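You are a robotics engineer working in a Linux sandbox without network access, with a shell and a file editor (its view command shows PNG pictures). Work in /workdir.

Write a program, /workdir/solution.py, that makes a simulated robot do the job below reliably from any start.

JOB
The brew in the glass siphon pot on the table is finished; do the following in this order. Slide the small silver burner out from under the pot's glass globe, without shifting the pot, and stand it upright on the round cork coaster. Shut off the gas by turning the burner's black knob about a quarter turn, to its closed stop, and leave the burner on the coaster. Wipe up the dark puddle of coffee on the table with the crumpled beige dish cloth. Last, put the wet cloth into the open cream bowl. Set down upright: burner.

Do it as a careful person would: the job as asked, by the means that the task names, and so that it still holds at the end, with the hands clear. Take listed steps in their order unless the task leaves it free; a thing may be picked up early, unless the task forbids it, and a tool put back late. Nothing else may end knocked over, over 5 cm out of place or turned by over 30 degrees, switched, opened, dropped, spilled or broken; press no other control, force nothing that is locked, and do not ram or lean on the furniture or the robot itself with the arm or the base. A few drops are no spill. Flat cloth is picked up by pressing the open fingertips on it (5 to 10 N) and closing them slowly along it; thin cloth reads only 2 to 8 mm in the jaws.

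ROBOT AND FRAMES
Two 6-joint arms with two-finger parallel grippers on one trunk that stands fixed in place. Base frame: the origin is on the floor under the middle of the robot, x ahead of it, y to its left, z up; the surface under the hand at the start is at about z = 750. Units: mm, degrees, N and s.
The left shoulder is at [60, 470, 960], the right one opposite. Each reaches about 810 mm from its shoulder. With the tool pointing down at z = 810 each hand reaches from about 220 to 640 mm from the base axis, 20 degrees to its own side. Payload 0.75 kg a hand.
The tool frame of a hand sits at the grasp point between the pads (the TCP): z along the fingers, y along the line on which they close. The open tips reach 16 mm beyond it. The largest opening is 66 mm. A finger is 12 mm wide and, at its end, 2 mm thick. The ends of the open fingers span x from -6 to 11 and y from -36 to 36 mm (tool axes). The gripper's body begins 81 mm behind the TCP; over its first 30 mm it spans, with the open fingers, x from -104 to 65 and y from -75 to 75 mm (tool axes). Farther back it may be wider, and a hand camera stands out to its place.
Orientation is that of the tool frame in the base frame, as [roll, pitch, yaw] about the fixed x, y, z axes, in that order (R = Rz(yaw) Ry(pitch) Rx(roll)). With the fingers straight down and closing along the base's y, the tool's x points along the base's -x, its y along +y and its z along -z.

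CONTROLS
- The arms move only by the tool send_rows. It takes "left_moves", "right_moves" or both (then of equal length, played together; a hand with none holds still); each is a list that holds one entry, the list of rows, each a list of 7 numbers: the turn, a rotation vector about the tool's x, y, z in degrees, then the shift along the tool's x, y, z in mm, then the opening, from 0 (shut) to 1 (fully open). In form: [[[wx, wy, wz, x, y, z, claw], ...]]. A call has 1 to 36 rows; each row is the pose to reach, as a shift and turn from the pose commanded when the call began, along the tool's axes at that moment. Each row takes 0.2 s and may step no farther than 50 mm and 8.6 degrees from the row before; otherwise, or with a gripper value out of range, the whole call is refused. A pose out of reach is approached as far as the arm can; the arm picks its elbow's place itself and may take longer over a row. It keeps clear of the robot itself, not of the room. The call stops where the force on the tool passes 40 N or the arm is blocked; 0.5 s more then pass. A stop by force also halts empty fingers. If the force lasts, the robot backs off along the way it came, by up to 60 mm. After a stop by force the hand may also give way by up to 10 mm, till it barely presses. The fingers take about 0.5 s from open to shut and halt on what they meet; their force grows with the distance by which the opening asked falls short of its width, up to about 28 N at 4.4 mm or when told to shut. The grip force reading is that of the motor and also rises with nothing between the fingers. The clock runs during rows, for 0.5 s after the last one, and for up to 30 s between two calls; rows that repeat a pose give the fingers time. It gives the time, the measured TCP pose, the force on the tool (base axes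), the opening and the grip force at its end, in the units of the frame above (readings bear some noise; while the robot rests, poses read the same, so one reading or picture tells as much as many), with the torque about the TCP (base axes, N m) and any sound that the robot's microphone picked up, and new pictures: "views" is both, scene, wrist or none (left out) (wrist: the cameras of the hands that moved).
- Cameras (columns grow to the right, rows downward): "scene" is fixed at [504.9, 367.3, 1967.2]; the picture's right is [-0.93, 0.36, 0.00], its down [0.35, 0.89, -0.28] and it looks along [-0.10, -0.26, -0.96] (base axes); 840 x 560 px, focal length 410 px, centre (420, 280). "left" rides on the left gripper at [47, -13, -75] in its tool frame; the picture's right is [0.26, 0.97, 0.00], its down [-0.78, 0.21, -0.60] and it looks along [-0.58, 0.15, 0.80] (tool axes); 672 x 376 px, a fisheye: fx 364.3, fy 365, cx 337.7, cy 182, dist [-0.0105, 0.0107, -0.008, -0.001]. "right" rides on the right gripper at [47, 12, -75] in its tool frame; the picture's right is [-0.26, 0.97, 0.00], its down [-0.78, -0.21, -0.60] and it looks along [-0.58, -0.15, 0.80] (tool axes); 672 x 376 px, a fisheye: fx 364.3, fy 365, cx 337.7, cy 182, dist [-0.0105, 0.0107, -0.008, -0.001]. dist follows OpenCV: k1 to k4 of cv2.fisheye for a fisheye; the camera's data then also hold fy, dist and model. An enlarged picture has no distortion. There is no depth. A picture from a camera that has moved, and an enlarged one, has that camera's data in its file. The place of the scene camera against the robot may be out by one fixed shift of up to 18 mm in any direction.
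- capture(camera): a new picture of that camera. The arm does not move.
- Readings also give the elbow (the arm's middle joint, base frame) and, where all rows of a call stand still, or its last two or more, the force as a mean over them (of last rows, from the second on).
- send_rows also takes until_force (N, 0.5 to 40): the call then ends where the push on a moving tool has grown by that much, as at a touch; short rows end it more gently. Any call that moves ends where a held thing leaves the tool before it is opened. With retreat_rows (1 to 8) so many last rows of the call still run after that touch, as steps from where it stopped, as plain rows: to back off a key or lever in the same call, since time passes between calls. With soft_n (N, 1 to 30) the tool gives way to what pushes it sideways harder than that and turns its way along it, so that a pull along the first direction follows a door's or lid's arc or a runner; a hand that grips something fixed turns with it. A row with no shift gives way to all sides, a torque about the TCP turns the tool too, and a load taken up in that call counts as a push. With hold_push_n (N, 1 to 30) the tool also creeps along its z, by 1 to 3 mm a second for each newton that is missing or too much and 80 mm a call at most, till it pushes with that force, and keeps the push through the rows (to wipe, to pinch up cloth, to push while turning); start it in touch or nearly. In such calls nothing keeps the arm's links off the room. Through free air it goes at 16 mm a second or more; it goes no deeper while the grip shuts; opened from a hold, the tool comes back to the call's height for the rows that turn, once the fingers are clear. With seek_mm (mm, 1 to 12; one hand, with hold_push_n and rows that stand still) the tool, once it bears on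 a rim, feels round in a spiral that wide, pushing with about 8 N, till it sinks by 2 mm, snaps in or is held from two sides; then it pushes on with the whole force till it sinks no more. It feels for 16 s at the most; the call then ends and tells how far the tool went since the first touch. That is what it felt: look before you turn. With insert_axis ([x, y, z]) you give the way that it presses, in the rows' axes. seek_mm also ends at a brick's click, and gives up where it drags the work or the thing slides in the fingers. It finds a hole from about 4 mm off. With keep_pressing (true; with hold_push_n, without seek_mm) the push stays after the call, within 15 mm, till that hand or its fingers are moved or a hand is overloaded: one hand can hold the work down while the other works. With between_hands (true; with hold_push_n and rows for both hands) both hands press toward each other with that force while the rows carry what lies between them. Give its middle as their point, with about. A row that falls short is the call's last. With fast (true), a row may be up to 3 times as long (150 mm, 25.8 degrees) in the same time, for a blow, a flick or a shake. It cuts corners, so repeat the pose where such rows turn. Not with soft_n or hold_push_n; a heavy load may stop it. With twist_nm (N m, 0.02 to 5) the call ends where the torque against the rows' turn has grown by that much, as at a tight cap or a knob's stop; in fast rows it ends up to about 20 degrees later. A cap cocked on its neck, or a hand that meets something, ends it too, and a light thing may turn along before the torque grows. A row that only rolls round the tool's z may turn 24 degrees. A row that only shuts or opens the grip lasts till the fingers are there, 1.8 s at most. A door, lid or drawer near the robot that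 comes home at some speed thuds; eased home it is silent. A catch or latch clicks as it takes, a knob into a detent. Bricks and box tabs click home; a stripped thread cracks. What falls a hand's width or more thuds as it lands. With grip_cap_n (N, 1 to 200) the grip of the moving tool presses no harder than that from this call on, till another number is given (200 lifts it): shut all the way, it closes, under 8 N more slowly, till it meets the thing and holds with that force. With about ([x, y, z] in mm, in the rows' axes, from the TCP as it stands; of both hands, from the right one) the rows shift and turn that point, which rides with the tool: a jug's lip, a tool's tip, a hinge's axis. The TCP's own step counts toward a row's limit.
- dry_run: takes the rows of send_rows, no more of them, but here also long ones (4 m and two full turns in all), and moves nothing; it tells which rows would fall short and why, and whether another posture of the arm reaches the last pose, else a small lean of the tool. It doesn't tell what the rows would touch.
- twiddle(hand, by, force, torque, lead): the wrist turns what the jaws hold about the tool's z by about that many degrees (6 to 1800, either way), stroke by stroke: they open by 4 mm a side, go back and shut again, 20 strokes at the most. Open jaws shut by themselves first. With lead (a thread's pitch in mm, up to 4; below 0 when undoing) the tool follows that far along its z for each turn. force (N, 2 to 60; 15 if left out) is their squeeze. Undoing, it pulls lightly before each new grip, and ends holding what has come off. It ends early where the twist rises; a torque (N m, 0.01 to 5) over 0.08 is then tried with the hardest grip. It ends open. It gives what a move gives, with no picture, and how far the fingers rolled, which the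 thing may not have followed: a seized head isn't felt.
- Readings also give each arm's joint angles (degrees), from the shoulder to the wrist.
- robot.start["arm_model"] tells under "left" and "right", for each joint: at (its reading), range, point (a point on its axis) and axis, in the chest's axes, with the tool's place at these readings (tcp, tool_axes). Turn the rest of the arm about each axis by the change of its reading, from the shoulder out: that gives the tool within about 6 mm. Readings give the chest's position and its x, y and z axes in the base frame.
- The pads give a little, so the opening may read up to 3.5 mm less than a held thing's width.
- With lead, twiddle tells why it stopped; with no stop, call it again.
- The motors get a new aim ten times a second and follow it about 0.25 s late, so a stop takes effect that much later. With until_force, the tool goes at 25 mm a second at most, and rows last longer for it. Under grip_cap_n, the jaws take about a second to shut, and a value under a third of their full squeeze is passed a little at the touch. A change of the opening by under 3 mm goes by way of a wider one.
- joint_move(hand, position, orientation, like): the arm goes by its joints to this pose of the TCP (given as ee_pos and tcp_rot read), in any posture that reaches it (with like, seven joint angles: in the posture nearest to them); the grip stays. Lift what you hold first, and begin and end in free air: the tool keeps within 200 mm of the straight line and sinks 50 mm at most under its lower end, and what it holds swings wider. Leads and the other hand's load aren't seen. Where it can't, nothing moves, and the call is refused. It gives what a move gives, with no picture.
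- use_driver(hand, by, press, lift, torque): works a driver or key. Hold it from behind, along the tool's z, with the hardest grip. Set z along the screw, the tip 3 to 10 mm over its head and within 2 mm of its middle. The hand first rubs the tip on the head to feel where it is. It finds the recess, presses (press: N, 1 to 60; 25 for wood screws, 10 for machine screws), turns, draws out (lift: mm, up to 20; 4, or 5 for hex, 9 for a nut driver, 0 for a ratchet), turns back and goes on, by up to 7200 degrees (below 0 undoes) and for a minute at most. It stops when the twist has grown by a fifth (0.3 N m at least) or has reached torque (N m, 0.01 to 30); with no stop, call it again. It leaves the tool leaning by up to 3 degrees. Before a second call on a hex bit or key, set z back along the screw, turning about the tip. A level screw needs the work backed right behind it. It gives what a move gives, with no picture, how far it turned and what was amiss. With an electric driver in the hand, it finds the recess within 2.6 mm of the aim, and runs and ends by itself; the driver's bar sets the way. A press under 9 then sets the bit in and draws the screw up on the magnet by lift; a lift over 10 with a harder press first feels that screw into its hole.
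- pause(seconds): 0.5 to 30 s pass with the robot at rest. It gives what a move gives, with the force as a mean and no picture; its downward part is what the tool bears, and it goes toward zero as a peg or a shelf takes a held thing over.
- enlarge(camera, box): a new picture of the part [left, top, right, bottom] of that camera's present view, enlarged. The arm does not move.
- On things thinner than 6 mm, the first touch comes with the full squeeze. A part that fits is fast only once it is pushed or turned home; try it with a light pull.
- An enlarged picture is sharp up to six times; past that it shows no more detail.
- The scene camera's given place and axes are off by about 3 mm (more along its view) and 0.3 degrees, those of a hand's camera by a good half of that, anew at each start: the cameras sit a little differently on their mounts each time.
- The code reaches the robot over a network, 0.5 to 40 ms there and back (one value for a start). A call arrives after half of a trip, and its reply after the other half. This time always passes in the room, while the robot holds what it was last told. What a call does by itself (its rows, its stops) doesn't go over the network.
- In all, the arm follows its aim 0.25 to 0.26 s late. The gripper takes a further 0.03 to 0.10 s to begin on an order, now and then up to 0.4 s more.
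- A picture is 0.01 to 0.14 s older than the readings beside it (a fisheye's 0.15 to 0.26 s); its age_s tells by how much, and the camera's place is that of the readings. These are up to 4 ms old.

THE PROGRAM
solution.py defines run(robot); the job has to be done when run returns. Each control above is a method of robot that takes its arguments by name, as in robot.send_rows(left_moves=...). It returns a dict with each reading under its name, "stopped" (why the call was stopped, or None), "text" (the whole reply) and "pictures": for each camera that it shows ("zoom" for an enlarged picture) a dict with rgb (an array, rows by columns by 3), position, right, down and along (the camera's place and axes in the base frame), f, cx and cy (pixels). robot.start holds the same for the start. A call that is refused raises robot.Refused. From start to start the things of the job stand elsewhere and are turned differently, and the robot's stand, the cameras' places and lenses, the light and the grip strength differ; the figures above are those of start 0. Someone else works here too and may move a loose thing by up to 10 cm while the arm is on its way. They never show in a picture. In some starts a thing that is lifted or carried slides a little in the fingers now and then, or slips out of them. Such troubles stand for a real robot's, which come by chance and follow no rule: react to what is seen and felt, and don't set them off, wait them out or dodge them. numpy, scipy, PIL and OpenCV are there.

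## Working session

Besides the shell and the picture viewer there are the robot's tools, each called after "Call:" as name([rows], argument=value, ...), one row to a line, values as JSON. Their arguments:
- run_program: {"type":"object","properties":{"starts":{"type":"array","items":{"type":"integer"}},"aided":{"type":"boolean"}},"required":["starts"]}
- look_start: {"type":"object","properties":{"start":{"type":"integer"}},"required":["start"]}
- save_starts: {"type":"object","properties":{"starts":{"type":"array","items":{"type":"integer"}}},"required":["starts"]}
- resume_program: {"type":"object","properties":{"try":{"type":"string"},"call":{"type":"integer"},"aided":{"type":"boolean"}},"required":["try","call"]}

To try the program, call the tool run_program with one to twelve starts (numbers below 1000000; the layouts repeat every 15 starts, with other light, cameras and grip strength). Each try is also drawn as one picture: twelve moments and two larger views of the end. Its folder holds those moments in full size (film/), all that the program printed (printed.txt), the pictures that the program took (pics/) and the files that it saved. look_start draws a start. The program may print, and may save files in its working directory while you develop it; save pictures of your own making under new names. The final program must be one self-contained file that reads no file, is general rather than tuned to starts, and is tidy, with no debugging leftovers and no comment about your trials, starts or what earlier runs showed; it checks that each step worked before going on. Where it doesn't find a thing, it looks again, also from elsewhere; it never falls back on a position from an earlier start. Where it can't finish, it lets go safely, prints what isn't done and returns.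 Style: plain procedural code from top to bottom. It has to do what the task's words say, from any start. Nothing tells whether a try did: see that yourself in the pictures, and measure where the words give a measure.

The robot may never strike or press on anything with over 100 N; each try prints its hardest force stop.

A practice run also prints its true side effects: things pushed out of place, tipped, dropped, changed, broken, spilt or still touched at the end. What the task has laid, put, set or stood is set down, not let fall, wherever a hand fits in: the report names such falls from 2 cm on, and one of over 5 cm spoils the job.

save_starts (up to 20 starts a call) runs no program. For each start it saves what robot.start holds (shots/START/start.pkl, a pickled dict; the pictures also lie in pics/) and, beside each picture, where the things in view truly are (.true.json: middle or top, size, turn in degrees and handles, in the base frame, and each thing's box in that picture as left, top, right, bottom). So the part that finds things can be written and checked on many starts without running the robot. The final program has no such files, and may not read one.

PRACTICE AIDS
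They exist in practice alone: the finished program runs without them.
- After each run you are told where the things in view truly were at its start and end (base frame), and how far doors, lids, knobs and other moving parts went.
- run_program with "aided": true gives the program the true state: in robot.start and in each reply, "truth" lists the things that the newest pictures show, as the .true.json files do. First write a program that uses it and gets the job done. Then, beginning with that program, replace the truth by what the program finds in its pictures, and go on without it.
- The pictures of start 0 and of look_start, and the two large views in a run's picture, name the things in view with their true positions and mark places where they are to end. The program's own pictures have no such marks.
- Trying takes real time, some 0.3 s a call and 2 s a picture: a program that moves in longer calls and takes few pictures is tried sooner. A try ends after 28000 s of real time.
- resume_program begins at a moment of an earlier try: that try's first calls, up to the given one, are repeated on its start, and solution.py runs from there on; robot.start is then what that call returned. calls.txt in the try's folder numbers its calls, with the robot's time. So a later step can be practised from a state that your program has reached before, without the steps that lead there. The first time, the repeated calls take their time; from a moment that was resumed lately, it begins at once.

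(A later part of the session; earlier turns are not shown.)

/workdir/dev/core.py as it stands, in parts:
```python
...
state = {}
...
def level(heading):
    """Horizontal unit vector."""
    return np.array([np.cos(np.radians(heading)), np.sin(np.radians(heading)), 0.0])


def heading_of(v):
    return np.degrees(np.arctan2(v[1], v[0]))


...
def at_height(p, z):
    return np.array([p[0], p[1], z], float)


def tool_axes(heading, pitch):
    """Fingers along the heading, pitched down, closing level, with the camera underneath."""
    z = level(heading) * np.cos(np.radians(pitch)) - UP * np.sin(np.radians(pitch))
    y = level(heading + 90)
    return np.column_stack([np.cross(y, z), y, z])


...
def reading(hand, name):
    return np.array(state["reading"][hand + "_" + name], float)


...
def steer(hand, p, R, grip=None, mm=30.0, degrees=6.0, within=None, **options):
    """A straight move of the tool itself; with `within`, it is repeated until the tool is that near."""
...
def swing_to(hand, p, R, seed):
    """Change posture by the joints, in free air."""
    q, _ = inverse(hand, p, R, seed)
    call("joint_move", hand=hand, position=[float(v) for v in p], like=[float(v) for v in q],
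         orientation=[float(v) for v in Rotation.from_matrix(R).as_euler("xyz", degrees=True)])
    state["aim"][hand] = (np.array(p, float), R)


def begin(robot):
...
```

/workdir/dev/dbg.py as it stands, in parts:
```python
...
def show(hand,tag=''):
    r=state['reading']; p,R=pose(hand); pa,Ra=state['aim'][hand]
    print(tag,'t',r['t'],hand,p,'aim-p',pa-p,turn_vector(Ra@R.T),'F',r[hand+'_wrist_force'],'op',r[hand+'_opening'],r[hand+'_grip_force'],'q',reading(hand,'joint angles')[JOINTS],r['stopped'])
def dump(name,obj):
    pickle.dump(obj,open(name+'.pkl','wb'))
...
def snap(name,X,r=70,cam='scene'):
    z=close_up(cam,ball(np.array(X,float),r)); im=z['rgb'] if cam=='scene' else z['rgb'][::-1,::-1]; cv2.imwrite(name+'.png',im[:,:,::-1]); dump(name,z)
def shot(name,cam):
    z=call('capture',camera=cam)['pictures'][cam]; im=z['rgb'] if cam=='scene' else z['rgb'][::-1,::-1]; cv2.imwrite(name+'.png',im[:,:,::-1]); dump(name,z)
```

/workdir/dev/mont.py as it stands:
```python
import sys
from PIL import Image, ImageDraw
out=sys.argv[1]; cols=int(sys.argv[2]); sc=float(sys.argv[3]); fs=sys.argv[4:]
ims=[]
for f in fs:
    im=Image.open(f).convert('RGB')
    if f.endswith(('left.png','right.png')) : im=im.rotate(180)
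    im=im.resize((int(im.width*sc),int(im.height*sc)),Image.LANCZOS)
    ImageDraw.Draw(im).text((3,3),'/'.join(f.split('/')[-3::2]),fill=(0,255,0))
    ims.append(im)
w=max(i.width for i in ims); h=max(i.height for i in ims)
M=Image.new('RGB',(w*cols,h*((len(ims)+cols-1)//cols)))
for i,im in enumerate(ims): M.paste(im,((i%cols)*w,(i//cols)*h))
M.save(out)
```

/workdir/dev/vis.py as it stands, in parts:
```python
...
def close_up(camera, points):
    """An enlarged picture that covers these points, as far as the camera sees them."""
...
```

Call:
run_program(starts=[0], aided=true)

```text
start 0: the program ran to its end; ended at 91 s after 69 calls; force stops 0; side effects: none; picture: runs/009_start0/film.png
truly, at the start (base frame, mm): butane burner middle [530.0, 30.0, 792.0], turned -180.0 degrees; coaster middle [347.0, -11.0, 753.0], turned -107.0 degrees; gas knob middle [530.0, 67.0, 789.0], turned to 90.0 degrees (shut 0.0, open 120.0); beige dish cloth middle [496.0, 389.0, 761.0], its own corners [[521.0, 366.0, 753.0], [459.0, 255.0, 754.0], [369.0, 473.0, 754.0], [605.0, 488.0, 755.0]], 68% lying open; cream waste bowl middle [405.0, 573.0, 784.0], turned 5.0 degrees; glass brewing chamber middle [530.0, 30.0, 979.0], turned 180.0 degrees; paper towel middle [421.0, -233.0, 753.0], its own corners [[538.0, -204.0, 752.0], [342.0, -155.0, 760.0], [311.0, -265.0, 751.0], [514.0, -315.0, 751.0]], 93% lying open; bamboo stirring paddle middle [477.0, -246.0, 772.0], turned 142.0 degrees; black chamber stand middle [438.0, -264.0, 786.0], turned -180.0 degrees; igniter button middle [530.0, -3.0, 795.0], slid to -0.0 (shut 0.0, open 4.0); black coffee scoop middle [370.0, -330.0, 756.0], turned 142.0 degrees; glass siphon pot middle [554.0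, 30.0, 850.0], turned 180.0 degrees; smoked plastic grounds cup middle [259.0, -321.0, 778.0], turned 172.0 degrees
truly, at the end (base frame, mm): butane burner middle [530.0, 30.0, 792.0], turned -180.0 degrees; coaster middle [347.0, -11.0, 753.0], turned -107.0 degrees; gas knob middle [530.0, 67.0, 789.0], turned to 90.0 degrees (shut 0.0, open 120.0); beige dish cloth middle [399.0, 570.0, 796.0], its own corners [[396.0, 486.0, 825.0], [379.0, 533.0, 775.0], [368.0, 582.0, 767.0], [394.0, 579.0, 760.0]], 18% lying open; cream waste bowl middle [405.0, 573.0, 784.0], turned 5.0 degrees; glass brewing chamber middle [530.0, 30.0, 979.0], turned 180.0 degrees; paper towel middle [421.0, -233.0, 753.0], its own corners [[538.0, -204.0, 752.0], [342.0, -155.0, 760.0], [311.0, -265.0, 751.0], [514.0, -315.0, 751.0]], 93% lying open; bamboo stirring paddle middle [477.0, -246.0, 772.0], turned 142.0 degrees; black chamber stand middle [438.0, -264.0, 786.0], turned -180.0 degrees; black coffee scoop middle [370.0, -330.0, 756.0], turned 142.0 degrees; igniter button middle [530.0, -3.0, 795.0], slid to -0.0 (shut 0.0, open 4.0); smoked plastic grounds cup middle [259.0, -321.0, 778.0], turned 172.0 degrees; glass siphon pot middle [554.0, 30.0, 850.0], turned 180.0 degrees; mug middle [550.0, 750.0, 797.0], turned -160.0 degrees; mug middle [700.0, 730.0, 797.0], turned 150.0 degrees
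truly, parts that move: gas knob turns from 0 (shut) to 120 (open) degrees: 90 at the start, 90 to 90 on the way, 90 at the end; igniter button slides from 0 (shut) to 4 (open) mm: -0 at the start, -0 to -0 on the way, -0 at the end
.7 -0.1 -0.1] F [-12.2, 9.1, 11.5] op 7.0 15.1 q [ 31.8  23.2 118.3   0.3  38.2  -0.7] None
z 771 t 46.0 left [368.  278.  776.5] aim-p [-0.3  1.1 -8.6] [ 0.5  0.3 -0.3] F [-11.3, 8.1, 15.3] op 7.0 15.3 q [ 32.1  23.5 118.   -0.3  37.9   0.4] None
   truth {'centre': [364.0, 280.0, 923.0], 'top_z': 993.0, 'own_corners': [[323.0, 231.0, 886.0], [328.0, 276.0, 836.0], [360.0, 312.0, 857.0], [425.0, 296.0, 836.0]], 'lies_open': 0.21}
[ 3.2 -4.9  7.6] t 61.4 left [398.2 275.1 778.6] aim-p [ -0.5   6.5 -10.4] [1.4 0.8 0.2] F [-16.8, 4.6, 15.4] op 6.8 14.2 q [ 29.8  26.5 111.7   0.5  40.8  -3.3] None
[ 8.9 -3.6  8.9] t 63.4 left [373.9 306.4 779.9] aim-p [-5.3  6.1 -2.3] [ 0.9  0.8 -0.4] F [10.9, -5.8, 1.2] op 6.8 15.0 q [ 27.6  21.2 121.6  -0.2  34.9  -4.1] None
[8.  1.  5.5] t 65.3 left [343.  281.  776.5] aim-p [-15.4   3.6 -12.5] [ 1.5  2.6 -0.5] F [10.6, 2.7, 17.2] op 6.8 15.1 q [ 34.   20.5 124.   -0.6  34.1   2.8] None
[ 0.5 -2.9  5.6] t 67.0 left [365.5 247.1 776.6] aim-p [-3.4  0.1 -9.7] [ 0.7  1.  -0.4] F [-13.6, 12.1, 15.0] op 6.8 15.0 q [ 36.1  25.4 114.5   0.2  39.5   3.9] None
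[ 0.6 -7.1  5.2] t 69.0 left [395.6 272.9 776.2] aim-p [ 0.2  8.8 -9.2] [1.1 0.8 0.2] F [-15.3, 2.6, 11.7] op 6.8 14.5 q [ 30.1  26.8 111.9   0.8  40.6  -2.3] None
   truth {'centre': [365.0, 279.0, 960.0], 'top_z': 1031.0, 'own_corners': [[310.0, 234.0, 924.0], [318.0, 264.0, 884.0], [372.0, 308.0, 893.0], [427.0, 300.0, 876.0]], 'lies_open': 0.21}
 t 77.2 left [ 403.2  574.3 1016.7] aim-p [2.5 3.3 1. ] [0.8 0.1 0.6] F [-14.2, -5.9, -7.3] op 6.2 13.4 q [-17.4   0.9  97.3   0.9  82.6  -1. ] None
   truth {'centre': [405.0, 574.0, 961.0], 'top_z': 1032.0, 'own_corners': [[406.0, 501.0, 923.0], [387.0, 527.0, 886.0], [386.0, 590.0, 892.0], [424.0, 635.0, 877.0]], 'lies_open': 0.21}
   truth {'centre': [399.0, 567.0, 840.0], 'top_z': 911.0, 'own_corners': [[396.0, 486.0, 813.0], [375.0, 532.0, 779.0], [375.0, 587.0, 771.0], [405.0, 602.0, 760.0]], 'lies_open': 0.21}
 t 83.4 left [403.6 569.5 819.9] aim-p [-2.7  3.2 -2.6] [ 1.   0.7 -0. ] F [2.3, 1.6, 6.9] op 6.2 13.5 q [-16.4  16.8 117.6   0.7  45.7  -0.6] None
   truth {'centre': [401.0, 570.0, 794.0], 'top_z': 839.0, 'own_corners': [[392.0, 490.0, 825.0], [379.0, 533.0, 775.0], [368.0, 583.0, 767.0], [394.0, 579.0, 760.0]], 'lies_open': 0.19}
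   truth {'centre': [399.0, 570.0, 796.0], 'top_z': 845.0, 'own_corners': [[396.0, 486.0, 825.0], [379.0, 533.0, 775.0], [368.0, 582.0, 767.0], [394.0, 579.0, 760.0]], 'lies_open': 0.18}
```

```bash
cd /workdir; r=runs/009_start0; head -c 4300 $r/printed.txt | cut -c1-150; python3 dev/mont.py pics/a.png 4 0.58 $r/s0.png $r/l0.png $r/l1.png $r/l2.png $r/r1.png $r/r2.png $r/r3.png $r/r4.png $r/s2.png $r/s3.png $r/s4.png $r/s5.png $r/s6.png $r/s7.png $r/l4.png $r/s8.png
```

```text
 t 3.2 right [ 361.3 -128.4  965.6] aim-p [-1.3 -1.6 14.4] [ 1.2 -1.2  0.1] F [11.4, 11.3, -4.3] op 65.9 0.1 q [  35.5    3.   122.  -104.5  -32.4   8
 t 5.4 left [ 489.6  388.5 1001.1] aim-p [ 6.4  0.5 -1.1] [ 0.7 -0.3  0.1] F [-18.5, 3.8, -5.1] op 65.9 0.0 q [10.4 16.  80.   0.8 84.2 -0.3] None
z 786 t 9.8 left [496.4 388.3 785.6] aim-p [-2.8  4.3 -3.9] [0.8 0.5 0.2] F [-3.2, 0.3, 3.9] op 65.9 0.0 q [10.5 33.1 97.1  0.2 49.5 -0.1] None
z 782 t 10.9 left [499.7 388.2 784.6] aim-p [ 2.2  3.2 -1.7] [ 0.5 -0.3  0. ] F [-16.5, 3.3, 2.9] op 65.9 0.0 q [10.5 33.6 96.4  0.  49.5  0.1] None
z 778 t 12.2 left [497.6 388.5 779.9] aim-p [-3.9  4.5 -6. ] [ 0.7  0.7 -0.2] F [4.5, -0.8, 6.1] op 65.9 0.1 q [10.5 33.9 96.9  0.  48.8  0.1] None
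z 774 t 13.6 left [495.4 389.  773.3] aim-p [-3.   4.4 -5. ] [0.7 0.7 0. ] F [-0.8, -2.6, 5.2] op 65.9 0.1 q [10.5 34.6 97.3  0.  48.1 -0.3] None
z 770 t 14.7 left [495.2 388.9 770.4] aim-p [ 2.6  3.6 -2.9] [ 0.6 -0.2  0.2] F [-15.6, 2.9, 5.4] op 65.9 0.1 q [10.5 35.  97.2  0.1 48.  -0.3] None
z 766 t 16.0 left [496.3 388.9 769.3] aim-p [ 2.   3.7 -6.2] [ 0.7 -0.2  0.2] F [-15.6, 2.0, 10.4] op 65.9 0.0 q [10.5 35.2 97.   0.1 47.7 -0.2] None
z 762 t 17.4 left [498.3 388.6 768.8] aim-p [ -5.1   5.  -13.9] [ 1.   1.1 -0.1] F [-3.3, 1.1, 16.8] op 65.9 0.1 q [10.5 35.3 97.   0.1 47.1  0.1] Non
 t 20.0 left [500.5 388.7 768.4] aim-p [ -7.3   4.9 -13.5] [ 0.8  1.7 -0. ] F [-0.4, 1.2, 16.1] op 48.9 0.1 q [10.6 35.3 97.  -0.2 46.5  0.4] None
 t 22.1 left [500.6 388.8 768.4] aim-p [ -7.4   4.8 -13.5] [1.  1.6 0.1] F [-1.9, 1.5, 14.1] op 32.4 0.1 q [10.5 35.4 97.   0.  46.6  0.1] None
 t 24.6 left [500.6 388.9 768.3] aim-p [ -7.4   4.7 -13.4] [ 1.   1.6 -0.2] F [-3.9, 0.6, 14.9] op 15.9 0.1 q [10.4 35.4 97.   0.  46.6  0.2] None
 t 25.9 left [500.7 389.  768.3] aim-p [ -7.5   4.6 -13.4] [ 0.9  1.6 -0.2] F [-1.7, 1.1, 16.1] op 7.3 16.2 q [10.5 35.4 97.  -0.2 46.6  0.5] None
 t 28.5 left [494.  389.9 882.2] aim-p [ 5.7  0.8 16.6] [ 0.3 -2.  -0.2] F [0.0, 0.0, -10.0] op 7.0 15.7 q [10.5 22.7 93.3 -0.2 63.7 -0.5] None
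   truth {'centre': [493.0, 386.0, 830.0], 'top_z': 898.0, 'own_corners': [[510.0, 340.0, 785.0], [461.0, 342.0, 753.0], [437.0, 437.0, 762.0], [540.0
 t 30.9 left [496.7 389.7 979.1] aim-p [ 0.4  1.1 18.1] [ 0.2 -2.2  0.2] F [1.4, -1.1, -10.0] op 7.0 15.8 q [10.5 17.9 81.4 -0.1 81.   0. ] None
   truth {'centre': [496.0, 383.0, 927.0], 'top_z': 994.0, 'own_corners': [[513.0, 339.0, 882.0], [466.0, 336.0, 852.0], [443.0, 431.0, 857.0], [546.0
   truth {'centre': [367.0, 275.0, 780.0], 'top_z': 835.0, 'own_corners': [[367.0, 223.0, 753.0], [303.0, 221.0, 755.0], [334.0, 341.0, 753.0], [428.0
z 791 t 39.3 left [365.5 279.8 792.6] aim-p [-3.3  5.1 -5.9] [ 0.7  0.6 -0.1] F [3.8, -2.3, 6.7] op 7.0 14.7 q [ 31.9  21.  118.   -0.1  41.1   0. ] N
z 787 t 40.6 left [365.2 280.2 787.5] aim-p [-3.7  5.  -6.2] [ 0.7  0.7 -0. ] F [3.5, -1.8, 7.3] op 7.0 14.9 q [ 31.9  21.7 118.2  -0.1  40.1   0. ] N
z 783 t 42.0 left [365.2 280.2 783.7] aim-p [-4.   4.9 -6.8] [ 0.6  0.9 -0.1] F [3.8, -3.5, 7.4] op 7.0 15.6 q [ 31.9  22.2 118.4  -0.1  39.3   0.1] N
z 779 t 43.3 left [364.9 280.1 779.6] aim-p [-4.   4.8 -7.3] [ 1.   0.9 -0.1] F [0.6, -1.9, 9.3] op 7.0 14.9 q [ 31.8  22.8 118.5   0.4  38.6  -0.5] N
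z 775 t 44.6 left [365.9 279.4 778. ] aim-p [ 1.8 -0.1 -6. ] [ 0.7 -0.1 -0.1] F [-12.2, 9.1, 11.5] op 7.0 15.1 q [ 31.8  23.2 118.3   0.3  38.2  -0.7]
z 771 t 46.0 left [368.  278.  776.5] aim-p [-0.3  1.1 -8.6] [ 0.5  0.3 -0.3] F [-11.3, 8.1, 15.3] op 7.0 15.3 q [ 32.1  23.5 118.   -0.3  37.9   0.4]
   truth {'centre': [364.0, 280.0, 923.0], 'top_z': 993.0, 'own_corners': [[323.0, 231.0, 886.0], [328.0, 276.0, 836.0], [360.0, 312.0, 857.0], [425.0
[ 3.2 -4.9  7.6] t 61.4 left [398.2 275.1 778.6] aim-p [ -0.5   6.5 -10.4] [1.4 0.8 0.2] F [-16.8, 4.6, 15.4] op 6.8 14.2 q [ 29.8  26.5 111.7   0.5  
[ 8.9 -3.6  8.9] t 63.4 left [373.9 306.4 779.9] aim-p [-5.3  6.1 -2.3] [ 0.9  0.8 -0.4] F [10.9, -5.8, 1.2] op 6.8 15.0 q [ 27.6  21.2 121.6  -0.2  3
[8.  1.  5.5] t 65.3 left [343.  281.  776.5] aim-p [-15.4   3.6 -12.5] 
```

View /workdir/pics/a.png

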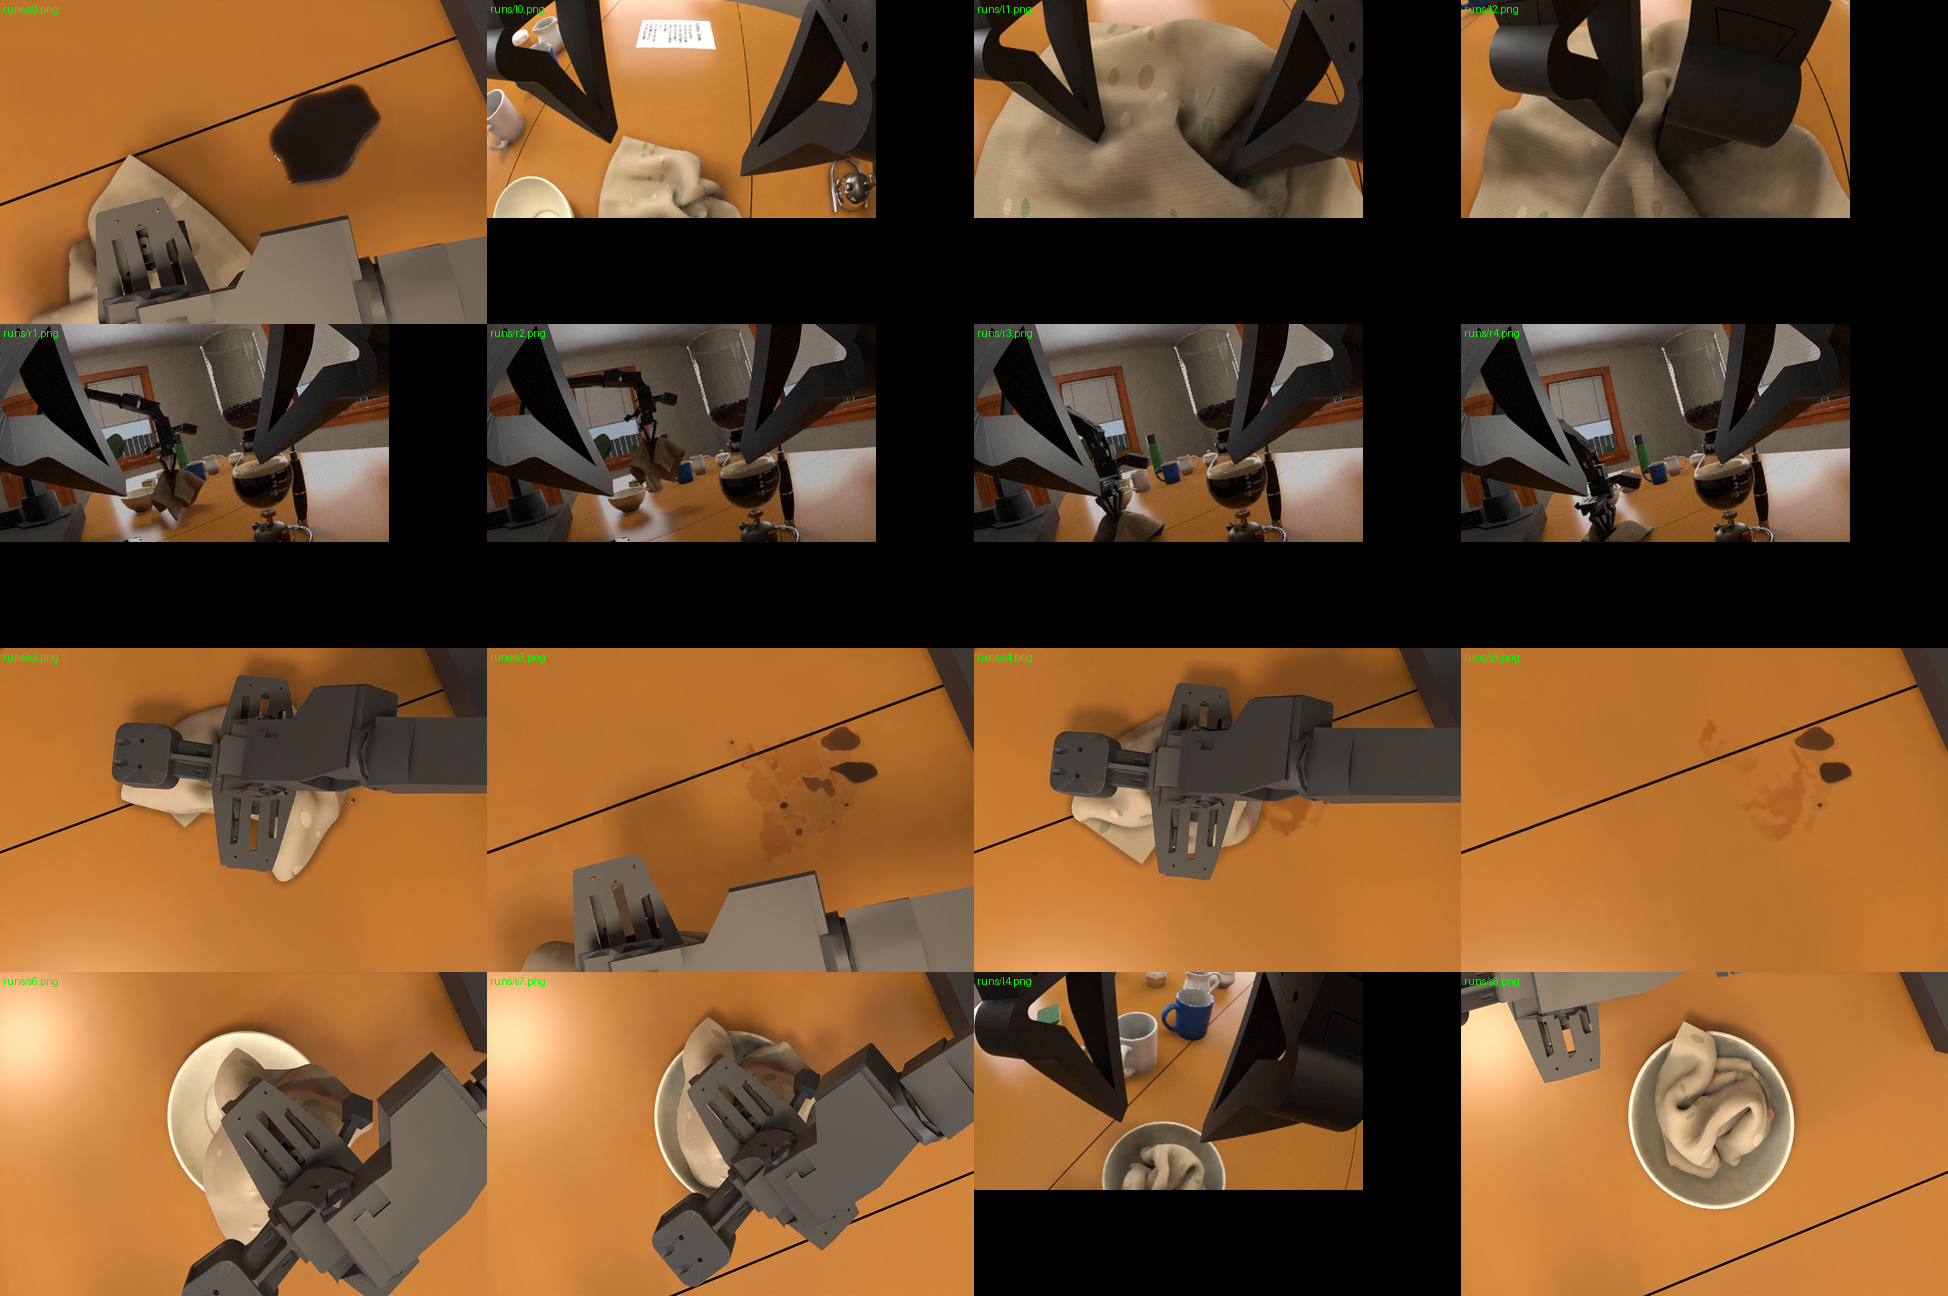

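```bash
cd /workdir; python3 - <<'E'
import pickle,numpy as np
np.set_printoptions(precision=0,suppress=True)
for s in range(0,35,2):
    st=pickle.load(open(f'shots/{s}/start.pkl','rb'))
    p=st['pictures']['scene']
    print(s,np.array(st['left_ee_pos']),np.array(st['right_ee_pos']),np.array(p['position']),round(p['f']),st['chest position'])
print(st['arm_model']['left']['range'])
E
cat > dev/e8.py <<'E'
SH={'left':np.array([60,470,0.]),'right':np.array([60,-470,0.])}
def down(p,hand='left'): return tool_axes(heading_of(np.array(p)-SH[hand]),90)
def park(hand,heading,r=320,z=1060):
    p=at_height(SH[hand]+r*level(heading),z); swing_to(hand,p,down(p,hand),reading(hand,'joint angles')); show(hand)
def area(name,x0,x1,y0,y1):
    z=close_up('scene',[(x,y,750) for x in (x0,x1) for y in (y0,y1)]); dump(name,z)
def run(robot):
    begin(robot)
    park('left',20); park('right',-10)
    shot('A','scene'); T={t['name']:t for t in state['reading']['truth']}
    B=at_height(T['glass brewing chamber']['centre'],750)
    area('Aa',150,700,-250,400)
    snap('Apot',B+[0,0,150],200); snap('Acoaster',T['coaster']['centre'],110); snap('Apuddle',B+[-200,230,0],130)
    park('left',-80)
    shot('B','scene'); T.update({t['name']:t for t in state['reading']['truth']}); dump('T',T)
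    area('Ba',150,700,150,800)
    L=np.array(T['beige dish cloth']['centre']); W=np.array(T['cream waste bowl']['centre'])
    snap('Bbowl',W,130)
    for n,X in (('L',L),('W',W)):
        p=at_height(X,960); R=tool_axes(heading_of(p-SH['left']),90)
        q=at_height(p,1060); swing_to('left',q,R,reading('left','joint angles')); 
        steer('left',p-60*level(heading_of(p-SH['left']))*(n=='L'),R,rest=2); show('left'); shot('h'+n,'left'); dump('r'+n,{k:v for k,v in state['reading'].items() if k!='pictures'})
    snap('Wbowl',W,130)
E
cat dev/core.py dev/vis.py dev/dbg.py dev/e8.py > solution.py
```

```text
0 [ 310.  172. 1108.] [ 335. -115. 1003.] [ 505.  367. 1967.] 410 [0.1, 0.0, 960.0]
2 [ 316.  161. 1088.] [ 286.  -49. 1057.] [ 272.  262. 1985.] 382 [-0.1, -0.1, 960.0]
4 [ 329.  309. 1109.] [ 287.  -38. 1053.] [ 248.  430. 2026.] 393 [-0.1, -0.1, 960.0]
6 [ 371.  193. 1034.] [ 335. -117. 1043.] [ 355.  371. 2010.] 417 [0.0, -0.2, 960.0]
8 [ 375.  185. 1004.] [ 335. -115. 1004.] [ 505.  382. 1985.] 419 [-0.0, 0.0, 960.1]
10 [ 298.  193. 1121.] [ 279.  -78. 1074.] [ 310.  274. 2067.] 365 [0.0, 0.0, 960.0]
12 [ 394.  218. 1003.] [ 337. -108. 1024.] [ -80.  326. 2332.] 678 [-0.0, 0.0, 960.1]
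14 [ 300.  189. 1090.] [ 331. -126. 1004.] [ 293.  161. 2041.] 350 [0.1, -0.1, 959.9]
16 [ 322.  147. 1056.] [ 316. -161. 1087.] [ 443.  295. 2008.] 407 [-0.1, 0.0, 959.8]
18 [ 367.  274. 1073.] [ 273.  -97. 1058.] [ 229.  175. 2079.] 393 [-0.1, -0.0, 960.0]
20 [ 296.  195. 1123.] [ 286.  -46. 1081.] [ -24.   84. 1956.] 565 [-0.0, 0.1, 960.2]
22 [ 362.  211. 1041.] [ 274.  -97. 1075.] [ 355.  468. 1959.] 413 [-0.1, 0.1, 960.0]
24 [ 417.  276. 1024.] [ 284.  -56. 1064.] [-156.  307. 2307.] 672 [-0.2, 0.2, 960.1]
26 [ 310.  171. 1062.] [ 346.  -76. 1003.] [ 448.  283. 2011.] 388 [-0.1, -0.0, 960.0]
28 [ 307.  177. 1085.] [ 340. -101. 1029.] [ 355.  154. 1995.] 357 [-0.1, 0.2, 960.0]
30 [ 346.  235. 1063.] [ 347.  -72. 1002.] [ 573.  316. 1972.] 444 [-0.0, 0.0, 960.0]
32 [ 362.  211. 1055.] [ 340.  -96. 1003.] [ 237.  363. 1951.] 399 [-0.1, -0.1, 959.9]
34 [ 394.  386. 1033.] [ 290.  -16. 1061.] [ 633.  279. 2036.] 538 [-0.0, -0.2, 960.1]
[[-175.0, 175.0], [-104.0, 70.0], [0.0, 0.0], [2.0, 178.0], [-175.0, 175.0], [-105.0, 126.0], [-175.0, 175.0]]
```

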